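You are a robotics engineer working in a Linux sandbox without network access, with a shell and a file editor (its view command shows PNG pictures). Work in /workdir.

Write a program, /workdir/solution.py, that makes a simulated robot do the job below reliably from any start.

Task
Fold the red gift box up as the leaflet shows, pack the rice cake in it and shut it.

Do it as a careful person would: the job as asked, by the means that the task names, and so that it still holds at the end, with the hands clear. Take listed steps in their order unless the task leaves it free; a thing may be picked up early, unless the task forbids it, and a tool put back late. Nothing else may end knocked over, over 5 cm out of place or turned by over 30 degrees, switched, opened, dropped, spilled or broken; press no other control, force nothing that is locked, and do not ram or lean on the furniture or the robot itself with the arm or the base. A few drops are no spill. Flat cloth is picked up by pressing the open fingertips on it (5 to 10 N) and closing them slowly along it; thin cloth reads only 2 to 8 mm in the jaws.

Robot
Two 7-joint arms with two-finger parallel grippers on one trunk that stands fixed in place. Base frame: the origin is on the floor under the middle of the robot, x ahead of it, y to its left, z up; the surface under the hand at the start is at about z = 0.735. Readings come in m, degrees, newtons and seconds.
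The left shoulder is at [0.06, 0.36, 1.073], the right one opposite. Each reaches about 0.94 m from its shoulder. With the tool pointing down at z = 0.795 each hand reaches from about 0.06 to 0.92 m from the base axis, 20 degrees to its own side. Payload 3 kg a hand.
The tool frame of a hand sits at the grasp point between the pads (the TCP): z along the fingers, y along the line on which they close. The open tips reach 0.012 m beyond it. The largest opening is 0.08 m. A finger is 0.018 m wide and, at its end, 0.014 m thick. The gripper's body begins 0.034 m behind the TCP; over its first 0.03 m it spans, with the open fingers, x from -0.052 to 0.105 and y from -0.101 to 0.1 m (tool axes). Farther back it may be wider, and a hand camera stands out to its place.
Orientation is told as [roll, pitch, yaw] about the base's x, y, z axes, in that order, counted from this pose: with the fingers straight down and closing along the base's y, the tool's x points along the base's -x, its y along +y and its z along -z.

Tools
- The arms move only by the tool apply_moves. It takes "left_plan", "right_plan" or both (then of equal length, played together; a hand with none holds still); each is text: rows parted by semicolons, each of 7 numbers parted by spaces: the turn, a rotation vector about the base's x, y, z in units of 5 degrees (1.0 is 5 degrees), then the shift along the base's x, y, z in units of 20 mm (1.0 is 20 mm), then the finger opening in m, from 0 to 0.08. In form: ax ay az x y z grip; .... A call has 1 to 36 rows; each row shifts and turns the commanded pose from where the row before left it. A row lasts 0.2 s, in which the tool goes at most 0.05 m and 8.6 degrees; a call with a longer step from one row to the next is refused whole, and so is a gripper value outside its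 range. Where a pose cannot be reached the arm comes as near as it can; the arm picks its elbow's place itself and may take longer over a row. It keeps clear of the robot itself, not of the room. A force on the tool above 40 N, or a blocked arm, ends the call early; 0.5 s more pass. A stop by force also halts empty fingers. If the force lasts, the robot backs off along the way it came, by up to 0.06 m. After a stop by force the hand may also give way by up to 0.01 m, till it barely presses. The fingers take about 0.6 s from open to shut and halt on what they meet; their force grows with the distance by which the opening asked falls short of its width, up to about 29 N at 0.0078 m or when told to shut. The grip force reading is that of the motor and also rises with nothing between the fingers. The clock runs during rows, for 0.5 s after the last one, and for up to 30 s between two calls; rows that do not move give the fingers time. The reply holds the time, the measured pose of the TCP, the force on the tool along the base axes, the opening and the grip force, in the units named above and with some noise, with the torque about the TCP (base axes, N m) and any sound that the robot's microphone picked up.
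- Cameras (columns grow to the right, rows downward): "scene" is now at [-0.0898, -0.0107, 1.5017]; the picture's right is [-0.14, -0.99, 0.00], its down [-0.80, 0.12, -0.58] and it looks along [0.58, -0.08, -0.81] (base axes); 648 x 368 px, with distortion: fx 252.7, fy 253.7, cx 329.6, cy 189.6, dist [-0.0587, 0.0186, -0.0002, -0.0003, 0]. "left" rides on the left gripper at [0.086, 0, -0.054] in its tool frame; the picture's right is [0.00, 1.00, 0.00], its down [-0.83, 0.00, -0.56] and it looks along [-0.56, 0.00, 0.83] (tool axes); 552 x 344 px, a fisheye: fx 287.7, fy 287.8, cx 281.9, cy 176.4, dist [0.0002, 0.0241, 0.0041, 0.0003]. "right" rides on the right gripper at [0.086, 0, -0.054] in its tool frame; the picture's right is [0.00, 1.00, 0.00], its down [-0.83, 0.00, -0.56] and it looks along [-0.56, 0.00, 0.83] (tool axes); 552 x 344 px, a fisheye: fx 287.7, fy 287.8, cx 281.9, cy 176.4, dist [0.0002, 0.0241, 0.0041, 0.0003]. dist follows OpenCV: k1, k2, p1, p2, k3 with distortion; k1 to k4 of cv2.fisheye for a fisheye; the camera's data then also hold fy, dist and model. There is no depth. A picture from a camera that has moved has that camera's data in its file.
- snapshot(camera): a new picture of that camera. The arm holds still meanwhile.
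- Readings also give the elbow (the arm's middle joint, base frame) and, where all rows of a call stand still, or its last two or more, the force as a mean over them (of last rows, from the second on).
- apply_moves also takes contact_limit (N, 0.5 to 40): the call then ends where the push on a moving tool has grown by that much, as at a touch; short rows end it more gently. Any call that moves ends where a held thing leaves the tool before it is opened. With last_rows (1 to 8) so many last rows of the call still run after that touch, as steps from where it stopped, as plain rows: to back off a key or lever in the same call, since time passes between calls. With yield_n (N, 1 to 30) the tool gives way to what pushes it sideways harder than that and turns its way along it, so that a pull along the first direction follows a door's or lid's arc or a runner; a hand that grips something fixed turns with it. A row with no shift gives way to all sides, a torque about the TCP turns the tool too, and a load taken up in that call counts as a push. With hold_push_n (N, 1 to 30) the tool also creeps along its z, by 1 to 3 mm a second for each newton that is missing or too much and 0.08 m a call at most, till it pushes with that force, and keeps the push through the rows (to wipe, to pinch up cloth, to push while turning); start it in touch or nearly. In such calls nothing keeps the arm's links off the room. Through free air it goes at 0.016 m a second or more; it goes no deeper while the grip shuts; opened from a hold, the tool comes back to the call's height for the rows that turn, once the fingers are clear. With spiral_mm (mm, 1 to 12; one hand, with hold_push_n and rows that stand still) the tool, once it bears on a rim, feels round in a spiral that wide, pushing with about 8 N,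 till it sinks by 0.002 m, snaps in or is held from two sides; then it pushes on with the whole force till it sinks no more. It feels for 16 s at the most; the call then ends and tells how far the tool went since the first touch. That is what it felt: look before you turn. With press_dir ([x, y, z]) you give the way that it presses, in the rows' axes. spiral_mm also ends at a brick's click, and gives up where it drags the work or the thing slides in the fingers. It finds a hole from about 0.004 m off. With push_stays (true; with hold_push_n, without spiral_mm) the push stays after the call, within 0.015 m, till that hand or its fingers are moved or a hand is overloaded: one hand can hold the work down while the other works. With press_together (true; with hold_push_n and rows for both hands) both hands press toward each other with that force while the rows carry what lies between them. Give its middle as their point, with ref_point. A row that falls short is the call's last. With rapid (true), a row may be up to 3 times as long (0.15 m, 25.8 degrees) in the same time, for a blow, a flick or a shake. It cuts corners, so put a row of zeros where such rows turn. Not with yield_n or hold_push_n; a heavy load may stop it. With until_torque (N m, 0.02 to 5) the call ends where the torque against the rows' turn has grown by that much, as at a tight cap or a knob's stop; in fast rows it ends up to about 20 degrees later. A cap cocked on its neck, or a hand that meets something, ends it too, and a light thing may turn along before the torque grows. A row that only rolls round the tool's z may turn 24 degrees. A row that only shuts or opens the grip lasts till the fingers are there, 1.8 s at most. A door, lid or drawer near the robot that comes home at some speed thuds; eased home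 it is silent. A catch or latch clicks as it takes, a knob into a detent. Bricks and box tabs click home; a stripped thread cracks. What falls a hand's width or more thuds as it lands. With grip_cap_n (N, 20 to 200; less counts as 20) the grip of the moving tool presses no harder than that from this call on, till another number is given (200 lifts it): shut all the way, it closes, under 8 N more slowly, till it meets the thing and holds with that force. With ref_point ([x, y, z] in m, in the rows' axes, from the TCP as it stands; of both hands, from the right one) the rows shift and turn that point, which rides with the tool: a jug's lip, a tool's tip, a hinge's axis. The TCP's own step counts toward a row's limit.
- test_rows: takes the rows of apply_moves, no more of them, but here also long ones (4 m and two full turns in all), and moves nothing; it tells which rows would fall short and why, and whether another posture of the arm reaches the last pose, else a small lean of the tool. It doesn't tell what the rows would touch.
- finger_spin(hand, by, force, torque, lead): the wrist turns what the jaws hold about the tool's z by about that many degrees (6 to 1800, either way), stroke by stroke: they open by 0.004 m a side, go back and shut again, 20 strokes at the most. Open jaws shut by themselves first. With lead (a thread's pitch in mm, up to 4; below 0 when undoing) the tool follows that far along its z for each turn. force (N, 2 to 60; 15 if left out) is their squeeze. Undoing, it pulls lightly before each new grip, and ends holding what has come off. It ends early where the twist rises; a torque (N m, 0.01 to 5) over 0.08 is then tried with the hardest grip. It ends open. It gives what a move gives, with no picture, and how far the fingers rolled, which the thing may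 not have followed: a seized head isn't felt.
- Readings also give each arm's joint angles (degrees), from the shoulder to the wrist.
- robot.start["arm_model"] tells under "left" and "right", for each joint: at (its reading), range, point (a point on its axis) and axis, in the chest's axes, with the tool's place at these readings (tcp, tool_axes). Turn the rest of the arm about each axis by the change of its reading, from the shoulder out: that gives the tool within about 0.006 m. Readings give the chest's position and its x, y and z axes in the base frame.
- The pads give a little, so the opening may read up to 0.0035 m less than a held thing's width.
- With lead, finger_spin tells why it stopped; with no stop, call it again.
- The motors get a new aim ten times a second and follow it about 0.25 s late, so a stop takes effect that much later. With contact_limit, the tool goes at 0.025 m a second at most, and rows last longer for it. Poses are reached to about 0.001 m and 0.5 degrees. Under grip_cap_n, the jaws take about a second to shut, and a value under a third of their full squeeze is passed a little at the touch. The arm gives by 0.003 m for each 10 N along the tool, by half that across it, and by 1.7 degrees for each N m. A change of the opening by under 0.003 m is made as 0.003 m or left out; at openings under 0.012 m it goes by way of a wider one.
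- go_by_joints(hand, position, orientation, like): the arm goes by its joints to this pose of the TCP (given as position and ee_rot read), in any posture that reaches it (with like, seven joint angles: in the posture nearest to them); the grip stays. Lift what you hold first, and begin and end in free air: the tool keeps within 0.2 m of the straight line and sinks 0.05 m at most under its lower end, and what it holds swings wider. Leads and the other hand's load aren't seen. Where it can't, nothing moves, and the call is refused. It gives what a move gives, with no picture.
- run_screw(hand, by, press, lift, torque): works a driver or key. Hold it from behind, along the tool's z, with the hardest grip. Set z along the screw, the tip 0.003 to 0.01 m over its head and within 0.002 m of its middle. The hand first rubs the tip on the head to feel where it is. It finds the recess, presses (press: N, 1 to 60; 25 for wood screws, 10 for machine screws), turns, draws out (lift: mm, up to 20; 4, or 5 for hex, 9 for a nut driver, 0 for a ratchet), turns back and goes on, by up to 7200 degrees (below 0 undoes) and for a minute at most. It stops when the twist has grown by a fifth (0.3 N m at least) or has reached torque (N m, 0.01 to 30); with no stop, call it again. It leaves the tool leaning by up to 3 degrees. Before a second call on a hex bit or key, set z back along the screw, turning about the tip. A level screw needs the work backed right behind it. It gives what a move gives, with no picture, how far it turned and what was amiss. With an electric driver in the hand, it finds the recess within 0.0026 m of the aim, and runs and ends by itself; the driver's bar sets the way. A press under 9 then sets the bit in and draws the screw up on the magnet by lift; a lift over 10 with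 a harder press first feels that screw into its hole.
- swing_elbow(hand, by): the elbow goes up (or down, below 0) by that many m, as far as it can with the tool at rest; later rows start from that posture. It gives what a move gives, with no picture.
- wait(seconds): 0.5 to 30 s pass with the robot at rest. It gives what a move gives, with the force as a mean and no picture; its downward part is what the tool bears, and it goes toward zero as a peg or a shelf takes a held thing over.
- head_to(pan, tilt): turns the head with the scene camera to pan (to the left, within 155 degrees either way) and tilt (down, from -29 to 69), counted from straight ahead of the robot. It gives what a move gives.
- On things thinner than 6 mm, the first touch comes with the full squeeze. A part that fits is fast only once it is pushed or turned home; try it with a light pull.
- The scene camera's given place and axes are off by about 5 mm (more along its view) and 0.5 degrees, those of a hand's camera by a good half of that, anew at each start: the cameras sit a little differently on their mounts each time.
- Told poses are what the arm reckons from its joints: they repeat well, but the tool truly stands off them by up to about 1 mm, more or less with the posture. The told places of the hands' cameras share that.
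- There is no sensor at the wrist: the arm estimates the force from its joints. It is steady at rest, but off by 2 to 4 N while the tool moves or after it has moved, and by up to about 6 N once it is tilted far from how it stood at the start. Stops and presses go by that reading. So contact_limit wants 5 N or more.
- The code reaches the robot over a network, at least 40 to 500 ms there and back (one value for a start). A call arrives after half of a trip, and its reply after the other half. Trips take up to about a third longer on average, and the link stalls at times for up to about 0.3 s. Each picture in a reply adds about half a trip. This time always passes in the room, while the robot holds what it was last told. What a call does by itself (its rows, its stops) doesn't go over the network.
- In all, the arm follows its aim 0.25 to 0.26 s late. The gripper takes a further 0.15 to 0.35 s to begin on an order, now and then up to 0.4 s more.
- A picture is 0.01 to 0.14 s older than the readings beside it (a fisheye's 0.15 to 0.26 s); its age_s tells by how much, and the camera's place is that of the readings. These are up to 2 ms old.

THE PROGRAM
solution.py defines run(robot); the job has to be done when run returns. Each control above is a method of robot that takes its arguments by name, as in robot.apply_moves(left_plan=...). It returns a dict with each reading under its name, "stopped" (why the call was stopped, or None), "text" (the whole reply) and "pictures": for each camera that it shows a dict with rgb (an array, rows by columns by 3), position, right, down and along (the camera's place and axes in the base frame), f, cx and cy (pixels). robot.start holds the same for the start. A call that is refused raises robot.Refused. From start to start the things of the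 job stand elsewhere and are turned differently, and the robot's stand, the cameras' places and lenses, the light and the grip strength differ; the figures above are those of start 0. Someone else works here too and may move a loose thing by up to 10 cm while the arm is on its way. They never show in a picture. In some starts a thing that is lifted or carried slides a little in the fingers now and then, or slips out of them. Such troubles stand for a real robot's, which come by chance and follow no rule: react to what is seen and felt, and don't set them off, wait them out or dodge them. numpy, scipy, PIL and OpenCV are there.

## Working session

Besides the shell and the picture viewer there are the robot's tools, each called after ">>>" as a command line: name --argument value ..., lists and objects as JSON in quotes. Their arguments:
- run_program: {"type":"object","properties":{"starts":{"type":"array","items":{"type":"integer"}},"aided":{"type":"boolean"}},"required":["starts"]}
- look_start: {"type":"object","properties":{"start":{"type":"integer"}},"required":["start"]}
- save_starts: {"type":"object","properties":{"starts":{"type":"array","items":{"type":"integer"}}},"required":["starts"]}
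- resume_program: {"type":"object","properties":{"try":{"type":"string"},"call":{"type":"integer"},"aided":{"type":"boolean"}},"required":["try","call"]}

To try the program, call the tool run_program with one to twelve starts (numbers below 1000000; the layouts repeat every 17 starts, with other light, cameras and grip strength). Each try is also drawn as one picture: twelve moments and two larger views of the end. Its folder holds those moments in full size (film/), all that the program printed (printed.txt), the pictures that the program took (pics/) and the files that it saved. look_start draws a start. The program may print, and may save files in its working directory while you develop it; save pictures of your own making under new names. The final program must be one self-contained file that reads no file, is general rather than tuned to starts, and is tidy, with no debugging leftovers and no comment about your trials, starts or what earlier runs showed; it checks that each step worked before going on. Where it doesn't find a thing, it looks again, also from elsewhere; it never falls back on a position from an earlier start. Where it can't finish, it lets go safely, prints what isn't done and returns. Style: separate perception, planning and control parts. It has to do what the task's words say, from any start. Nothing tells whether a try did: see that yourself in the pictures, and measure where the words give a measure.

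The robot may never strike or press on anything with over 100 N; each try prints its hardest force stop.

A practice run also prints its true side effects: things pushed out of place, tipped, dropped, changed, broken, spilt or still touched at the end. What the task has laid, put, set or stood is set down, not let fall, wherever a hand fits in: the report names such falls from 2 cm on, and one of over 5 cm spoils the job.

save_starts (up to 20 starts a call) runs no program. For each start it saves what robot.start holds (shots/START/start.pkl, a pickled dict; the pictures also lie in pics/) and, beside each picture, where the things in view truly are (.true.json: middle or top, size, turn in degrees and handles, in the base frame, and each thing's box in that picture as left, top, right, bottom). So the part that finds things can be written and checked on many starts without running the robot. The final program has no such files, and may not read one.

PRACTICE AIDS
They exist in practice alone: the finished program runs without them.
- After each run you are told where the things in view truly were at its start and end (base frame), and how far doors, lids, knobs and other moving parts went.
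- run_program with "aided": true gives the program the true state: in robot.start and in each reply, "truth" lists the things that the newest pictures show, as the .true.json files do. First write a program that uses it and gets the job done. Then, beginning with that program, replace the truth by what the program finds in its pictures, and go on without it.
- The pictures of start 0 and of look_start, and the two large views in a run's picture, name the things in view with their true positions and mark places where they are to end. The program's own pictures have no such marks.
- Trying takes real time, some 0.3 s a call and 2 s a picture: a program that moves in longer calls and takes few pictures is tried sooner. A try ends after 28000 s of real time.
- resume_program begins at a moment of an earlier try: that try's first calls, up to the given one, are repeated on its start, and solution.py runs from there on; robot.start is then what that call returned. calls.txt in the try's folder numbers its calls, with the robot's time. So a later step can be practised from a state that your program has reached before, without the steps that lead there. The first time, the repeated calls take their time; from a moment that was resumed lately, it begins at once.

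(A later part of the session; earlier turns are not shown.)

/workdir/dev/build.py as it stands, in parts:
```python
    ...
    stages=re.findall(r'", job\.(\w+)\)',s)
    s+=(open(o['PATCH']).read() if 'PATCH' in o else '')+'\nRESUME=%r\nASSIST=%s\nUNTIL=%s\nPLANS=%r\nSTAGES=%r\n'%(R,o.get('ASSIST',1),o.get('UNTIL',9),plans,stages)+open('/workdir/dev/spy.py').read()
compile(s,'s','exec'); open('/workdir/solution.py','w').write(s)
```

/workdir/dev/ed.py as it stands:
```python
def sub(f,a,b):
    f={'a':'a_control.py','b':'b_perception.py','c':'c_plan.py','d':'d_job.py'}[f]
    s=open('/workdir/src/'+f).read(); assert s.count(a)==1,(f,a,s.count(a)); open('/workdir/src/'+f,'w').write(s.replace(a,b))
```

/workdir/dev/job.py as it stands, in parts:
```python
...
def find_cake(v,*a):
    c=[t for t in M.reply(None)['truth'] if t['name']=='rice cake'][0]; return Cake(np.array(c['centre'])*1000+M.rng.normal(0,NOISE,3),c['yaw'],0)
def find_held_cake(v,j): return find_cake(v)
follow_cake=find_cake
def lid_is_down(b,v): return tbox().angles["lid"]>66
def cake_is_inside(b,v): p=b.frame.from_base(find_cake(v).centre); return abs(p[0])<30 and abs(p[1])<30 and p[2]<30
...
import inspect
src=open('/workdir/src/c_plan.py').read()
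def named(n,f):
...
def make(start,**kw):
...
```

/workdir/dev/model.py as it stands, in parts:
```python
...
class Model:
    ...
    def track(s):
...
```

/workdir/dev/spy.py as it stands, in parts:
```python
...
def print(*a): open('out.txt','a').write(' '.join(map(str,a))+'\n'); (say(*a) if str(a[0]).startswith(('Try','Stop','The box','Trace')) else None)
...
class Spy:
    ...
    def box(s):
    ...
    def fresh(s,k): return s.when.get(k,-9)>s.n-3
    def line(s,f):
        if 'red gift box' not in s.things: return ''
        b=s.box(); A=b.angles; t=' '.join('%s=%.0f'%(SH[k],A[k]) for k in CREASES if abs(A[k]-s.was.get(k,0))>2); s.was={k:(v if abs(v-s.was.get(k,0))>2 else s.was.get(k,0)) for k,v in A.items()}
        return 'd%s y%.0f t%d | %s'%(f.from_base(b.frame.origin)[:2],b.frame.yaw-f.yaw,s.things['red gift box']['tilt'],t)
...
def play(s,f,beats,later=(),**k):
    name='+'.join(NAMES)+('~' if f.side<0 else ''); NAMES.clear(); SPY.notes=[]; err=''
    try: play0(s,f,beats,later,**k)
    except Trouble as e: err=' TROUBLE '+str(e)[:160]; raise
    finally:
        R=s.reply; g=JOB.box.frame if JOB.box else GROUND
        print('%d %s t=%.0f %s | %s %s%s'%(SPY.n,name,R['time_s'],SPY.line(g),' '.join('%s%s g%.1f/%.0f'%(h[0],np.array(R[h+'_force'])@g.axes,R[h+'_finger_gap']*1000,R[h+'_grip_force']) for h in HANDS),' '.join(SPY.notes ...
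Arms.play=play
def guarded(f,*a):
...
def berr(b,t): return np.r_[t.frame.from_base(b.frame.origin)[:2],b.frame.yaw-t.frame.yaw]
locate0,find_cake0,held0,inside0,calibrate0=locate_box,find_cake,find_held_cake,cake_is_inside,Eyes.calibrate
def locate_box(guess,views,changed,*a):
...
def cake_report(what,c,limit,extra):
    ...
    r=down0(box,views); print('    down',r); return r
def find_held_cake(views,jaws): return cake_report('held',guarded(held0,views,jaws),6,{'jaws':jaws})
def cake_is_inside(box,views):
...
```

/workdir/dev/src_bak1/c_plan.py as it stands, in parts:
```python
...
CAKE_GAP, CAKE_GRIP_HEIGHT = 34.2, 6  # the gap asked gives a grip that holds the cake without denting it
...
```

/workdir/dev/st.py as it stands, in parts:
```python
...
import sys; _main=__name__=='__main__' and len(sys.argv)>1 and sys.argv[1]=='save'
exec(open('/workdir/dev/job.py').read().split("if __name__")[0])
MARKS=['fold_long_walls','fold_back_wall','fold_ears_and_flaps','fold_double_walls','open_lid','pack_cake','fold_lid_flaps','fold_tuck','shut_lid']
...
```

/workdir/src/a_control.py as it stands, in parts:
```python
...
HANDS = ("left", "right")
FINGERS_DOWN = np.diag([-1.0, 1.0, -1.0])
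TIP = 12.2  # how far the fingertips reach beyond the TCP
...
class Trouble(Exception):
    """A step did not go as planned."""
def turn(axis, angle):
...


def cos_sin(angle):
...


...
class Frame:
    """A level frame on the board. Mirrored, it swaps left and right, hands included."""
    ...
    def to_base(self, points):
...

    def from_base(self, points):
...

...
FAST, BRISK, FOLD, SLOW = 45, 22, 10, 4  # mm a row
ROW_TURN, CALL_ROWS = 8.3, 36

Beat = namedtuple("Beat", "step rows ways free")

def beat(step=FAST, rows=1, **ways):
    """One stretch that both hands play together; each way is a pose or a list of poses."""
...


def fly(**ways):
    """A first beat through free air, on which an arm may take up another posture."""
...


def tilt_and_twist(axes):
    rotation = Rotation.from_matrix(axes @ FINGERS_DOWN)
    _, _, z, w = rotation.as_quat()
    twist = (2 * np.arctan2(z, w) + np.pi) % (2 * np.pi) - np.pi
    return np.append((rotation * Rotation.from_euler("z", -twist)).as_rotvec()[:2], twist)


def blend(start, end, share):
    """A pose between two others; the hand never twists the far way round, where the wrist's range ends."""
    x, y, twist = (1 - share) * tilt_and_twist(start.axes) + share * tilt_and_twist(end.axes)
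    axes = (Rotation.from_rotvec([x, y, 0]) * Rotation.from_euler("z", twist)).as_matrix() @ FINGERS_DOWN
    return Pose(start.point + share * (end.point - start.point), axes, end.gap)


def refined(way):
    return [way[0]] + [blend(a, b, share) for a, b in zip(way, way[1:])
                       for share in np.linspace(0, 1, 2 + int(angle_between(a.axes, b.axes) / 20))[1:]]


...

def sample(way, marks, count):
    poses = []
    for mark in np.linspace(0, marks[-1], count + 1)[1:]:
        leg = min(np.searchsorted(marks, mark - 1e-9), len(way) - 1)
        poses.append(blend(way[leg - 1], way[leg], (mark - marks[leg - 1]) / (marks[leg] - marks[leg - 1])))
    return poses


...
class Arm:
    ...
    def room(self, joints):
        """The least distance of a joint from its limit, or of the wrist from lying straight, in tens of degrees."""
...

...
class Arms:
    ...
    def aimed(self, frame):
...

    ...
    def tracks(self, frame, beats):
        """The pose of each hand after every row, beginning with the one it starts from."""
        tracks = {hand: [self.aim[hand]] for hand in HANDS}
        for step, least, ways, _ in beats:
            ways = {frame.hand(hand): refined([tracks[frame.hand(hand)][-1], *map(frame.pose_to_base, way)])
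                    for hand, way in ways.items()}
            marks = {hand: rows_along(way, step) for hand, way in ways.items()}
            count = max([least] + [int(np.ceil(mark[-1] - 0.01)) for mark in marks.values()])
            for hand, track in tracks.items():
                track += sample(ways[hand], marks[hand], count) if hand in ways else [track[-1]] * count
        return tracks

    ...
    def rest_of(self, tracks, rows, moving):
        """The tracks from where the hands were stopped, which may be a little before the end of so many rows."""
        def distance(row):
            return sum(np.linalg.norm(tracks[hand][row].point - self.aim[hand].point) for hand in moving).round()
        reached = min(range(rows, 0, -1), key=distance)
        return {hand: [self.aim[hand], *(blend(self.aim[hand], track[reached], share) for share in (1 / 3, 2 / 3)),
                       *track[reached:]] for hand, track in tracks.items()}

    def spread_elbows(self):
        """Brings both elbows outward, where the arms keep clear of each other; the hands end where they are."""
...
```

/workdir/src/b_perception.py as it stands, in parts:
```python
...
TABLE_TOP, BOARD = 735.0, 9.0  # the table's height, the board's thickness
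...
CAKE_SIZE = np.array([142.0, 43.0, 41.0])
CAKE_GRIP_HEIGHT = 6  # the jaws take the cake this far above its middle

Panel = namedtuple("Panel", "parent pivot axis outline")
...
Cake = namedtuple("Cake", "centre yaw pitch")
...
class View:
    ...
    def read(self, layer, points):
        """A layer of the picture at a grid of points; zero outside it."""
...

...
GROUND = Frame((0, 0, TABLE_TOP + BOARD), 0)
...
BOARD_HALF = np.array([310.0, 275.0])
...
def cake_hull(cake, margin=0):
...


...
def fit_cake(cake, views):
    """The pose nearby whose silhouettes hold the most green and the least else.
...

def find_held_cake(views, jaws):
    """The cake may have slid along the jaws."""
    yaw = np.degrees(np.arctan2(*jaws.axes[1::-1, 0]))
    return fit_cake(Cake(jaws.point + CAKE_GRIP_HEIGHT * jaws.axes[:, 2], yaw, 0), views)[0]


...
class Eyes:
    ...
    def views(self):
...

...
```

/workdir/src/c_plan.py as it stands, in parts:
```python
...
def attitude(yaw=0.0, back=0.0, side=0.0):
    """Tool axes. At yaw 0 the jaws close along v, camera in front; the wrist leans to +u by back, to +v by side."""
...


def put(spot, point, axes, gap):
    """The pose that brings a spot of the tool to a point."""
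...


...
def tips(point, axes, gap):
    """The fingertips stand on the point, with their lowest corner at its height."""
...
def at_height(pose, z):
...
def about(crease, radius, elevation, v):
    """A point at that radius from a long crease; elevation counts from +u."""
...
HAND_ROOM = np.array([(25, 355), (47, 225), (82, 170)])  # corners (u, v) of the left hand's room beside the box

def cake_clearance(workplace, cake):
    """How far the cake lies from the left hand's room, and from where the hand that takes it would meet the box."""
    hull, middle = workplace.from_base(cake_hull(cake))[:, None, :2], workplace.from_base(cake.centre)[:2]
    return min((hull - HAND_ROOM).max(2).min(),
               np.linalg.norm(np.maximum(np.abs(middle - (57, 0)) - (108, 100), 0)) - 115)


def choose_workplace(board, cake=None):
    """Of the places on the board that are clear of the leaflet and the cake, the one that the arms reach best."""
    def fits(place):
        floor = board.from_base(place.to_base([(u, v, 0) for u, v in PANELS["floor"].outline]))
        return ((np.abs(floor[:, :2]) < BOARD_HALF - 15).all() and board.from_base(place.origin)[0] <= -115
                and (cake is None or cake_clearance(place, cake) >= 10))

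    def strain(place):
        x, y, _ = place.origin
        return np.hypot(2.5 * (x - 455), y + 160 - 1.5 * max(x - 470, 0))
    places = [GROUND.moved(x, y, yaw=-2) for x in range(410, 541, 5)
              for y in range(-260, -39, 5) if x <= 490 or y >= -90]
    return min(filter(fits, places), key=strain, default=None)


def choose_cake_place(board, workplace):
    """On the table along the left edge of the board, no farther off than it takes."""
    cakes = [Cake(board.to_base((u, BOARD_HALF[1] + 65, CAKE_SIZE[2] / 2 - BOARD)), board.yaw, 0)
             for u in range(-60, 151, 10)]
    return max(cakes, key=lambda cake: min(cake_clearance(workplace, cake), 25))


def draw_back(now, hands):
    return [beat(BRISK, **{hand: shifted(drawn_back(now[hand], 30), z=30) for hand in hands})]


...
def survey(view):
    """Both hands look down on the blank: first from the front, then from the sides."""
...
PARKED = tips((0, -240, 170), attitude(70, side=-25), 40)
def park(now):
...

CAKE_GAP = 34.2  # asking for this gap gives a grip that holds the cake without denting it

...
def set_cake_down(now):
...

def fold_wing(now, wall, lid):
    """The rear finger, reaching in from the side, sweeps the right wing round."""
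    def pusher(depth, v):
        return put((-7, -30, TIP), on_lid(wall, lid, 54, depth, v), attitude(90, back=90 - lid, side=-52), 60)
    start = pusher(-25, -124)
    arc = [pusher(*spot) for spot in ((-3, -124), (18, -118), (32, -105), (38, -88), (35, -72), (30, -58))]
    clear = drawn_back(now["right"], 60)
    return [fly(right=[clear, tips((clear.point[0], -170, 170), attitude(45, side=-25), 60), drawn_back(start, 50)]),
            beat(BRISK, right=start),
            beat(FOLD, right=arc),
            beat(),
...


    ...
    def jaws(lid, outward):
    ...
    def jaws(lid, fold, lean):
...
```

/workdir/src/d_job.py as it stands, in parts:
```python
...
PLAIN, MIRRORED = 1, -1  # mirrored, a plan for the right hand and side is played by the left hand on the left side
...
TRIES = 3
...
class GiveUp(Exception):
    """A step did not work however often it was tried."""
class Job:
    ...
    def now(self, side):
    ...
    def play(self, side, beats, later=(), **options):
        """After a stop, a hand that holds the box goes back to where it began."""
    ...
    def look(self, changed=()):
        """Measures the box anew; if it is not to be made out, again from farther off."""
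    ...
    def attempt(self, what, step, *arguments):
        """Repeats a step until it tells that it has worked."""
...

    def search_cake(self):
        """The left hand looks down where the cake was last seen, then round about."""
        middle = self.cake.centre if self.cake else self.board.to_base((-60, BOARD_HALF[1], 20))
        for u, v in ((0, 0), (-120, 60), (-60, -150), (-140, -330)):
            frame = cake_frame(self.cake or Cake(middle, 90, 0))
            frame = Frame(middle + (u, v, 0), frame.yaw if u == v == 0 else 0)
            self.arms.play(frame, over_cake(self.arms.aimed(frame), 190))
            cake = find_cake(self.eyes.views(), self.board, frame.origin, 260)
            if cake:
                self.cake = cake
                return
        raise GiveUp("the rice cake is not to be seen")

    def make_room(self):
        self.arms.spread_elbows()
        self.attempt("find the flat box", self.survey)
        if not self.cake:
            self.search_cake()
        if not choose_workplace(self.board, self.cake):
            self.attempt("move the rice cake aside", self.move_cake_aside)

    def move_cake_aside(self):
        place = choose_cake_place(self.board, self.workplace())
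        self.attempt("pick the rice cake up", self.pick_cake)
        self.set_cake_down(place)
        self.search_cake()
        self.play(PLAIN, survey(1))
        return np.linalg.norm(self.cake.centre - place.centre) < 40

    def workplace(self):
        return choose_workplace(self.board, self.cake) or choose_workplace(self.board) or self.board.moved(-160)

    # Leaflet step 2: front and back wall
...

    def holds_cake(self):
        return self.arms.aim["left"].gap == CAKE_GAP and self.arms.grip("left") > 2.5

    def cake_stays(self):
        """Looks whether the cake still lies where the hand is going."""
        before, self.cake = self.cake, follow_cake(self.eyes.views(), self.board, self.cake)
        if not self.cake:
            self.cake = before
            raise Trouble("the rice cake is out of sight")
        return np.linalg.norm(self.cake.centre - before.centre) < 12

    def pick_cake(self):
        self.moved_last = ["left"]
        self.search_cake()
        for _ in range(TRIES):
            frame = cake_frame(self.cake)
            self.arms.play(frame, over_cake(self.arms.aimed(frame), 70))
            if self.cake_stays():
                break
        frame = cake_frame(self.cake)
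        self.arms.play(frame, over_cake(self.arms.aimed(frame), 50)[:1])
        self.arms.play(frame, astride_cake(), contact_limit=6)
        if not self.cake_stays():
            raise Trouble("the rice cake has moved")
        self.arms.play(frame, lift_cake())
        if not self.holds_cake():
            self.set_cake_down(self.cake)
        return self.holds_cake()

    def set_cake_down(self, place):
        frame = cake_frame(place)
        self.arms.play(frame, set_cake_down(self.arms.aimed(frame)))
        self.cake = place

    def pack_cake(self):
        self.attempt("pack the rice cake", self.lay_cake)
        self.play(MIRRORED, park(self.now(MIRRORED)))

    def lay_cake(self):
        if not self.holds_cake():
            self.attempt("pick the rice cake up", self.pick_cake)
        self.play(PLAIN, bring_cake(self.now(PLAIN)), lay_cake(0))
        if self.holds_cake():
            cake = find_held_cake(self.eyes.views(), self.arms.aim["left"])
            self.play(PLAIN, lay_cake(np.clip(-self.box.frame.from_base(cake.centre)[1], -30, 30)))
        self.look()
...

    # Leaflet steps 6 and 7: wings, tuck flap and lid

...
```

```bash
cd /workdir && cat > /tmp/e1.py <<'E'
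exec(open('/workdir/dev/ed.py').read())
sub('a','''def tilt_and_twist(axes):
    rotation = Rotation.from_matrix(axes @ FINGERS_DOWN)
    _, _, z, w = rotation.as_quat()
    twist = (2 * np.arctan2(z, w) + np.pi) % (2 * np.pi) - np.pi
''','''def tilt_and_twist(axes, least=-np.pi):
    rotation = Rotation.from_matrix(axes @ FINGERS_DOWN)
    _, _, z, w = rotation.as_quat()
    twist = (2 * np.arctan2(z, w) - least) % (2 * np.pi) + least
''')
sub('a','''def blend(start, end, share):
    """A pose between two others; the hand never twists the far way round, where the wrist's range ends."""
    x, y, twist = (1 - share) * tilt_and_twist(start.axes) + share * tilt_and_twist(end.axes)
''','''def blend(hand, start, end, share):
    """A pose between two others; the hand never twists the far way round, where its wrist's range ends."""
    least = np.radians(LEAST_TWIST[hand])
    x, y, twist = (1 - share) * tilt_and_twist(start.axes, least) + share * tilt_and_twist(end.axes, least)
''')
sub('a','''ROW_TURN, CALL_ROWS = 8.3, 36
''','''ROW_TURN, CALL_ROWS = 8.3, 36
LEAST_TWIST = {"left": -240, "right": -120}
''')
sub('a','''def refined(way):
    return [way[0]] + [blend(a, b, share) for''','''def refined(hand, way):
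    return [way[0]] + [blend(hand, a, b, share) for''')
sub('a','def sample(way, marks, count):','def sample(hand, way, marks, count):')
sub('a','poses.append(blend(way[leg - 1],','poses.append(blend(hand, way[leg - 1],')
sub('a','''            ways = {frame.hand(hand): refined([tracks[frame.hand(hand)][-1], *map(frame.pose_to_base, way)])
                    for hand, way in ways.items()}
''','''            ways = {frame.hand(hand): map(frame.pose_to_base, way) for hand, way in ways.items()}
            ways = {hand: refined(hand, [tracks[hand][-1], *way]) for hand, way in ways.items()}
''')
sub('a','track += sample(ways[hand],','track += sample(hand, ways[hand],')
sub('a','''        return {hand: [self.aim[hand], *(blend(self.aim[hand], track[reached], share) for share in (1 / 3, 2 / 3)),
                       *track[reached:]] for hand, track in tracks.items()}
''','''        return {hand: [*(blend(hand, self.aim[hand], track[reached], share) for share in (0, 1 / 3, 2 / 3)),
                       *track[reached:]] for hand, track in tracks.items()}
''')

# perception
sub('b','''CAKE_GRIP_HEIGHT = 6  # the jaws take the cake this far above its middle
''','')
sub('b','''def find_held_cake(views, jaws):
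    """The cake may have slid along the jaws."""
    yaw = np.degrees(np.arctan2(*jaws.axes[1::-1, 0]))
    return fit_cake(Cake(jaws.point + CAKE_GRIP_HEIGHT * jaws.axes[:, 2], yaw, 0), views)[0]
''','''def cake_is_at(views, cake):
    fitted, score = fit_cake(cake, views)
    return score > 3000 and np.linalg.norm(fitted.centre - cake.centre) < 20
''')

# plan
s=open('/workdir/src/c_plan.py').read()
a=s.index('def cake_clearance'); b=s.index('def choose_workplace')
s=s[:a]+'''def cake_clearance(workplace, cake):
    """How far the cake lies from the left hand's room."""
    return (workplace.from_base(cake_hull(cake))[:, None, :2] - HAND_ROOM).max(2).min()


'''+s[b:]
a=s.index('def choose_cake_place'); b=s.index('def draw_back')
s=s[:a]+'''def choose_cake_place(board, workplace):
    """On the table along the left edge of the board, no farther off than it takes."""
    cakes = [Cake(board.to_base((u, BOARD_HALF[1] + 65, CAKE_SIZE[2] / 2 - BOARD)), board.yaw, 0)
             for u in range(-60, 131, 10)]
    return max(cakes, key=lambda cake: min(cake_clearance(workplace, cake), 25))


'''+s[b:]
a=s.index('CAKE_GAP = 34.2'); b=s.index('def fold_wing')
s=s[:a]+'''# The cake is too soft for the grip of the jaws. Loose jaws steer it, and two hands carry it by its ends.

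LOOSE_GAP, SLACK = 48, 16  # the cake turns that far between jaws that are that far open
CAKE_LANE = BOARD_HALF[1] + 43


def lies_ready(board, cake):
    """Whether the cake lies flat on the table along the board's left edge, where two hands have room."""
    along, across = np.abs(cos_sin(cake.yaw - board.yaw))
    return along > 0.9 and board.from_base(cake.centre)[1] - 60 * across > BOARD_HALF[1] + 16


def steering(board, cake):
    """A frame under the cake with u along it, and the least turn to the board's edge that the left wrist can make."""
    starts, ends = (yaw % 180 - np.array([0, 180, 360]) for yaw in (cake.yaw, board.yaw))
    ways = [(start, end - start) for start in starts for end in ends if -200 < start < 25 and -190 < end <= 10]
    yaw, swing = min(ways, key=lambda way: abs(way[1]))
    return Frame((*cake.centre[:2], GROUND.origin[2]), yaw), swing


def loose_jaws(z, gap, yaw=0, place=(0, 0)):
    return tips((*place, z), attitude(yaw), gap)


def over_cake(now, z):
    return [fly(left=[at_height(now["left"], max(now["left"].point[2], z + TIP)), loose_jaws(z, 72)])]


def astride_cake():
    return [beat(SLOW + 1, left=loose_jaws(5, 72))]


def steer_cake(swing, place):
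    """The jaws turn the cake, then shove it sideways to the place."""
    past = swing + np.clip(3 * swing, -SLACK, SLACK)
    return [beat(left=loose_jaws(5, LOOSE_GAP)), beat(rows=2),
            beat(rows=int(abs(past) / 5) + 1, left=loose_jaws(5, LOOSE_GAP, past)),
            beat(left=loose_jaws(5, LOOSE_GAP, swing)),
            beat(7, left=loose_jaws(5, LOOSE_GAP, swing, place)), beat(rows=2),
            beat(left=loose_jaws(5, 64, swing, place)),
            beat(BRISK, left=loose_jaws(150, 64, swing, place))]


Hold = namedtuple("Hold", "u v z yaw lean")  # the underside of a cake that lies along v at yaw 0; the wrists' lean
HOLD_HEIGHT, HOLD_SPAN, FINGER_BACK = 26.5, 61, (0, -54, TIP)
OVER_BOX, IN_BOX = Hold(-10, 0, 75, 0, 18), Hold(4, 0, 4.5, 0, 18)


def hold_of(frame, cake):
    """For a cake on the table; the right hand takes its near end."""
    return Hold(*frame.from_base(cake.centre)[:2], -BOARD, (cake.yaw - frame.yaw + 70) % 180 - 160, 0)


def held_cake(frame, hold):
    return Cake(frame.to_base((hold.u, hold.v, hold.z + CAKE_SIZE[2] / 2)), frame.yaw + hold.yaw + 90, 0)


def cake_ends(hold, span=HOLD_SPAN, rise=0):
    """The back of each hand's inner finger stands at that span from the cake's middle."""
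    axes = turn("z", hold.yaw) @ turn("y", -hold.lean)
    middle = np.array([hold.u, hold.v, hold.z + HOLD_HEIGHT + rise])
    return {hand: put(FINGER_BACK, middle + side * span * axes[:, 1], axes @ attitude(twist), 80)
            for hand, side, twist in (("left", 1, 0), ("right", -1, 180))}


def hold_now(now):
    """The hold that the hands are in, or None."""
    left, right = (now[hand].point + now[hand].axes @ FINGER_BACK for hand in HANDS)
    if abs(np.linalg.norm(left - right) / 2 - HOLD_SPAN) > 4 or min(now[hand].gap for hand in HANDS) < 80:
        return None
    return Hold(*(left + right) / 2 - (0, 0, HOLD_HEIGHT), np.degrees(np.arctan2(*(left - right)[1::-1])) - 90,
                np.degrees(np.arccos(min(-now["left"].axes[2, 2], 1))))


def over_cake_ends(now, hold):
    """The right hand crosses over the box once the left one has made room."""
    ends = cake_ends(hold, 90, 60)
    high = 205 if np.linalg.norm(now["right"].point - ends["right"].point) > 120 else ends["right"].point[2]
    return [fly(left=[at_height(now["left"], max(now["left"].point[2], ends["left"].point[2])), ends["left"]]),
            fly(right=[at_height(now["right"], high), at_height(ends["right"], high), ends["right"]])]


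def beside_cake_ends(hold):
    return [beat(SLOW + 1, **cake_ends(hold, 90))]


def take_cake_ends(hold):
    return [beat(SLOW, **cake_ends(hold)), beat(rows=2)]


def carry_cake(step, *holds):
    """Row by row, so that the hands keep their distance."""
    beats = []
    for start, end in zip(holds, holds[1:]):
        change = np.subtract(end, start)
        rows = int(max(np.linalg.norm(change[:3]) / step, np.abs(change[3:]).max() / 5)) + 1
        beats += [beat(**cake_ends(Hold(*between))) for between in np.linspace(start, end, rows + 1)[1:]]
    return beats


def bring_cake(hold):
    """The cake is kept low while it is turned beside the box; the wrists lean toward the robot, off the lid."""
    lifted = hold._replace(z=max(hold.z, 14))
    beside = Hold(OVER_BOX.u, min(hold.v, 345), lifted.z, 0, hold.lean)
    return carry_cake(FOLD, hold, lifted) + carry_cake(BRISK, lifted, beside, OVER_BOX._replace(v=beside.v), OVER_BOX)


def release_cake(hold):
    return [beat(SLOW, **cake_ends(hold, 72)), beat(FOLD, **cake_ends(hold, 72, 40)),
            beat(BRISK, **cake_ends(hold, 90, 110))]


def lay_cake():
    return carry_cake(FOLD, OVER_BOX, IN_BOX._replace(z=45), IN_BOX) + release_cake(IN_BOX)


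def slide_cake(start, end):
    return carry_cake(FOLD, start, start._replace(z=start.z + 4), end._replace(z=end.z + 4), end) + release_cake(end)


def return_cake(hold, end):
    return carry_cake(BRISK, hold, hold._replace(v=end.v), end._replace(z=hold.z), end)


def part_hands(now):
    """From over the cake's ends both hands go back to their own sides."""
    high = {hand: at_height(pose, 205) for hand, pose in now.items()}
    return [beat(**high), beat(right=[at_height(PARKED, 205), PARKED])]


'''+s[b:]
open('/workdir/src/c_plan.py','w').write(s)

# job
s=open('/workdir/src/d_job.py').read()
a=s.index('    def search_cake'); b=s.index('    def workplace')
s=s[:a]+'''    def search_cake(self):
        """The left hand looks down where the cake was last seen, then round about."""
        guess = self.cake or Cake(self.board.to_base((-60, BOARD_HALF[1], 20)), self.board.yaw, 0)
        for u, v in ((0, 0), (-120, 60), (-60, -150), (-140, -330)):
            frame = steering(self.board, guess)[0]
            frame = Frame(frame.origin + (u, v, 0), frame.yaw if u == v == 0 else -90)
            self.arms.play(frame, over_cake(self.arms.aimed(frame), 200))
            cake = find_cake(self.eyes.views(), self.board, frame.origin, 260)
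            if cake:
                self.cake = cake
                return
        raise GiveUp("the rice cake is not to be seen")

    def make_room(self):
        self.arms.spread_elbows()
        self.attempt("find the flat box", self.survey)
        self.attempt("line the rice cake up", self.line_cake_up)
        if not choose_workplace(self.board, self.cake):
            self.attempt("move the rice cake aside", self.move_cake_aside)
        self.play(PLAIN, survey(1))

    def move_cake_aside(self):
        place = choose_cake_place(self.board, self.workplace())
        start, end = (hold_of(self.box.frame, cake) for cake in (self.cake, place))
        self.take_cake(lambda hold: slide_cake(hold, end))
        self.play(PLAIN, slide_cake(hold_now(self.now(PLAIN)), end))
        self.cake = place
        self.play(PLAIN, part_hands(self.now(PLAIN)))
        self.search_cake()
        return np.linalg.norm(self.cake.centre - place.centre) < 30

'''+s[b:]
a=s.index('    def holds_cake'); b=s.index('    # Leaflet steps 6 and 7')
s=s[:a]+'''    def cake_stays(self):
        """Looks whether the cake still lies where the hands are going."""
        before, self.cake = self.cake, follow_cake(self.eyes.views(), self.board, self.cake)
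        if not self.cake:
            self.cake = before
            raise Trouble("the rice cake is out of sight")
        return np.linalg.norm(self.cake.centre - before.centre) < 12

    def line_cake_up(self):
        self.moved_last = ["left"]
        self.search_cake()
        for _ in range(TRIES):
            if lies_ready(self.board, self.cake):
                return True
            frame = steering(self.board, self.cake)[0]
            self.arms.play(frame, over_cake(self.arms.aimed(frame), 80))
            if self.cake_stays():
                self.steer_cake()
        return lies_ready(self.board, self.cake)

    def steer_cake(self):
        frame, swing = steering(self.board, self.cake)
        lane = self.board.to_base((self.board.from_base(frame.origin)[0], CAKE_LANE, CAKE_SIZE[2] / 2 - BOARD))
        plan = steer_cake(swing, frame.from_base(lane)[:2])
        self.arms.play(frame, over_cake(self.arms.aimed(frame), 60), astride_cake() + plan)
        self.arms.play(frame, astride_cake(), contact_limit=6)
        if self.cake_stays():
            self.arms.play(frame, plan)
            self.cake = Cake(lane, self.board.yaw, 0)
        self.search_cake()

    def take_cake(self, onward):
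        """Both hands take the cake by its ends, with their elbows placed for the plan that goes on from there."""
        def hold():
            return hold_of(self.box.frame, self.cake)
        self.attempt("line the rice cake up", self.line_cake_up)
        for flight in over_cake_ends(self.now(PLAIN), hold()):
            self.play(PLAIN, [flight])
        if self.cake_stays():
            self.play(PLAIN, [fly(**cake_ends(hold(), 90, 35))], take_cake_ends(hold()) + onward(hold()))
            self.play(PLAIN, beside_cake_ends(hold()), contact_limit=6)
        if not self.cake_stays():
            raise Trouble("the rice cake has moved")
        self.play(PLAIN, take_cake_ends(hold()))

    def pack_cake(self):
        self.attempt("pack the rice cake", self.lay_cake)

    def lay_cake(self):
        if not hold_now(self.now(PLAIN)):
            self.take_cake(lambda hold: bring_cake(hold) + lay_cake())
        self.play(PLAIN, bring_cake(hold_now(self.now(PLAIN))))
        if cake_is_at(self.eyes.views(), held_cake(self.box.frame, OVER_BOX)):
            self.play(PLAIN, lay_cake())
        self.play(PLAIN, part_hands(self.now(PLAIN)))
        self.play(MIRRORED, park(self.now(MIRRORED)))
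        self.look()
        return cake_is_inside(self.box, self.eyes.views())

'''+s[b:]
s=s.replace('''        if self.holds_cake():
            self.set_cake_down(self.cake)
''','''        hold = self.cake and hold_now(self.now(PLAIN))
        if hold:
            end = hold_of(self.box.frame, self.cake)
            with contextlib.suppress(Trouble):
                self.play(PLAIN, return_cake(hold, end), contact_limit=8)
            self.play(PLAIN, release_cake(hold_now(self.now(PLAIN)) or end))
''')
open('/workdir/src/d_job.py','w').write(s)
sub('d','''        start, end = (hold_of(self.box.frame, cake) for cake in (self.cake, place))
''','''        end = hold_of(self.box.frame, place)
''')
E
python3 /tmp/e1.py && python3 - <<'E'
import re
s=open('/workdir/dev/job.py').read()
s=s.replace("def find_held_cake(v,j): return find_cake(v)\n","def cake_is_at(v,c):\n    e=find_cake(v).centre-c.centre; VERB and print('      held',e); return np.linalg.norm(e)<20\n")
open('/workdir/dev/job.py','w').write(s)
s=open('/workdir/dev/spy.py').read()
s=s.replace("locate_box,find_cake,find_held_cake,","locate_box,find_cake,cake_is_at,")
s=s.replace("def find_held_cake(views,jaws): return cake_report('held',guarded(held0,views,jaws),6,{'jaws':jaws})",
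"def cake_is_at(views,c):\n    f,sc=fit_cake(c,views); print('    held score %.0f'%sc,f.centre-c.centre); cake_report('held',f,99,{'at':c}); return guarded(held0,views,c)")
s=s.replace("    def line(s,f):\n","    def cakeline(s):\n        if 'rice cake' not in s.things or not JOB.board: return ''\n        c=s.cake(); k=(tuple(np.round(c.centre)),round(c.yaw)); old,s.ck=s.__dict__.get('ck'),k\n        return '' if k==old else ' cake%s y%.0f t%d'%(JOB.board.from_base(c.centre),(c.yaw-JOB.board.yaw+90)%180-90,s.things['rice cake']['tilt'])\n    def line(s,f):\n")
s=s.replace("SPY.line(g),","SPY.line(g)+SPY.cakeline(),")
open('/workdir/dev/spy.py','w').write(s)
E
export OMP_NUM_THREADS=1 OPENBLAS_NUM_THREADS=1; grep -n "not('cake' in name" dev/job.py | cut -c150-500; cat dev/build.py; cat > dev/c6.py <<'E'
exec(open('/workdir/dev/st.py').read())
for s in [int(a) for a in sys.argv[1:] if a[0]!='-']:
    j=Job(make(s,seed=s))
    try: j.make_room()
    except (GiveUp,Trouble) as e: print('GAVE UP',e)
    c=find_cake(0); print(s,'t=%.0f'%M.d.time,j.board.from_base(c.centre),'%.0f'%((c.yaw-j.board.yaw+90)%180-90),j.workplace().origin[:2],FLAGS,flush=True)
E
time python3 dev/c6.py 0 1 2 3 4 5 6 7 8 9 10 11 12 13 14 15 16
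```

```text
 and 'floor' not in kv[0] and not('cake' in name and 'tip' in kv[0] and kv[1]<14))
"""build.py: plain solution.py.  build.py spy [ASSIST=0] [UNTIL=stage] [RUN=runs/x STAGE=n] [PATCH=file]: with the logging driver"""
import sys,os,json,re
s=''.join(open('/workdir/src/'+f).read() for f in sorted(os.listdir('/workdir/src')) if f.endswith('.py'))
if len(sys.argv)>1:
    o=dict(a.split('=') for a in sys.argv[2:]); R=None
    if 'RUN' in o: R=[r for r in map(json.loads,open(o['RUN']+'/state.jsonl')) if r['stage']==int(o['STAGE'])][-1]; print('resume at call',R['n'])
    plans=[n for n in re.findall(r'^def (\w+)',open('/workdir/src/c_plan.py').read(),re.M) if n not in('scoop_front_edge',)]
    stages=re.findall(r'", job\.(\w+)\)',s)
    s+=(open(o['PATCH']).read() if 'PATCH' in o else '')+'\nRESUME=%r\nASSIST=%s\nUNTIL=%s\nPLANS=%r\nSTAGES=%r\n'%(R,o.get('ASSIST',1),o.get('UNTIL',9),plans,stages)+open('/workdir/dev/spy.py').read()
compile(s,'s','exec'); open('/workdir/solution.py','w').write(s)
0 t=62 [ 30. 340.  13.] 0 [ 455. -160.] [':Ltip+/core=2 Ltip-/core=4', 'take_cake_ends:Ltip-/core=23 Rtip-/core=23', 'carry_cake+release_cake+slide_cake:Ltip-/core=23 Rtip-/core=23']
1 t=37 [-52. 316.  11.] 9 [ 455. -165.] [':Ltip+/core=5 Ltip-/core=5']
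2 t=38 [-11. 314.  11.] 0 [ 440. -160.] [':Ltip+/core=4 Ltip-/core=2']
3 t=34 [-37. 314.  13.] 0 [ 430. -170.] [':Ltip+/core=5 Ltip-/core=5']
4 t=34 [-56. 313.  13.] -0 [ 450. -215.] [':Ltip+/core=5 Ltip-/core=4']
5 t=33 [-36. 314.  13.] 0 [ 455. -160.] [':Ltip+/core=10 Ltip-/core=5']
6 t=40 [-76. 314.  13.] -0 [ 455. -215.] [':Ltip+/core=6 Ltip-/core=6 core/li=1']
7 t=66 [130. 340.  13.] 0 [540. -40.] [':Ltip+/core=5 Ltip-/core=3', 'take_cake_ends:Ltip-/core=23 Rtip-/core=22', 'carry_cake+release_cake+slide_cake:Ltip-/core=23 Rtip-/core=23', 'part_hands:!reachr=2']
8 t=23 [-154.  401.   11.] 21 [ 455. -195.] []
9 t=34 [-66. 314.  13.] 0 [ 455. -205.] [':Ltip+/core=5 Ltip-/core=5']
10 t=35 [-53. 314.  13.] -0 [ 455. -200.] [':Ltip+/core=3 Ltip-/core=4']
11 t=38 [ -1. 314.  13.] -0 [ 455. -160.] [':Ltip+/core=5 Ltip-/core=5']
12 t=20 [-131.  349.   11.] -4 [ 455. -205.] []
13 t=41 [-75. 314.  13.] -0 [ 455. -185.] [':Ltip+/core=6 Ltip-/core=6 core/li=1']
14 t=38 [-13. 314.  13.] -0 [ 450. -160.] [':Ltip+/core=5 Ltip-/core=5']
15 t=33 [-35. 314.  13.] 0 [ 435. -205.] [':Ltip+/core=6 Ltip-/core=6']
16 t=34 [-25. 313.  11.] -8 [ 455. -160.] [':Ltip+/core=5 Ltip-/core=4']
real	1m22.605s
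user	1m21.191s
sys	0m0.207s
```

```bash
cd /workdir && python3 - <<'E'
exec(open('/workdir/dev/ed.py').read())
sub('d','''        self.play(PLAIN, survey(1))

    def move_cake_aside''','''        self.play(PLAIN, survey(1))
        self.look()

    def move_cake_aside''')
E
python3 dev/build.py spy ASSIST=0 UNTIL=0
```

```text
(no output)
```

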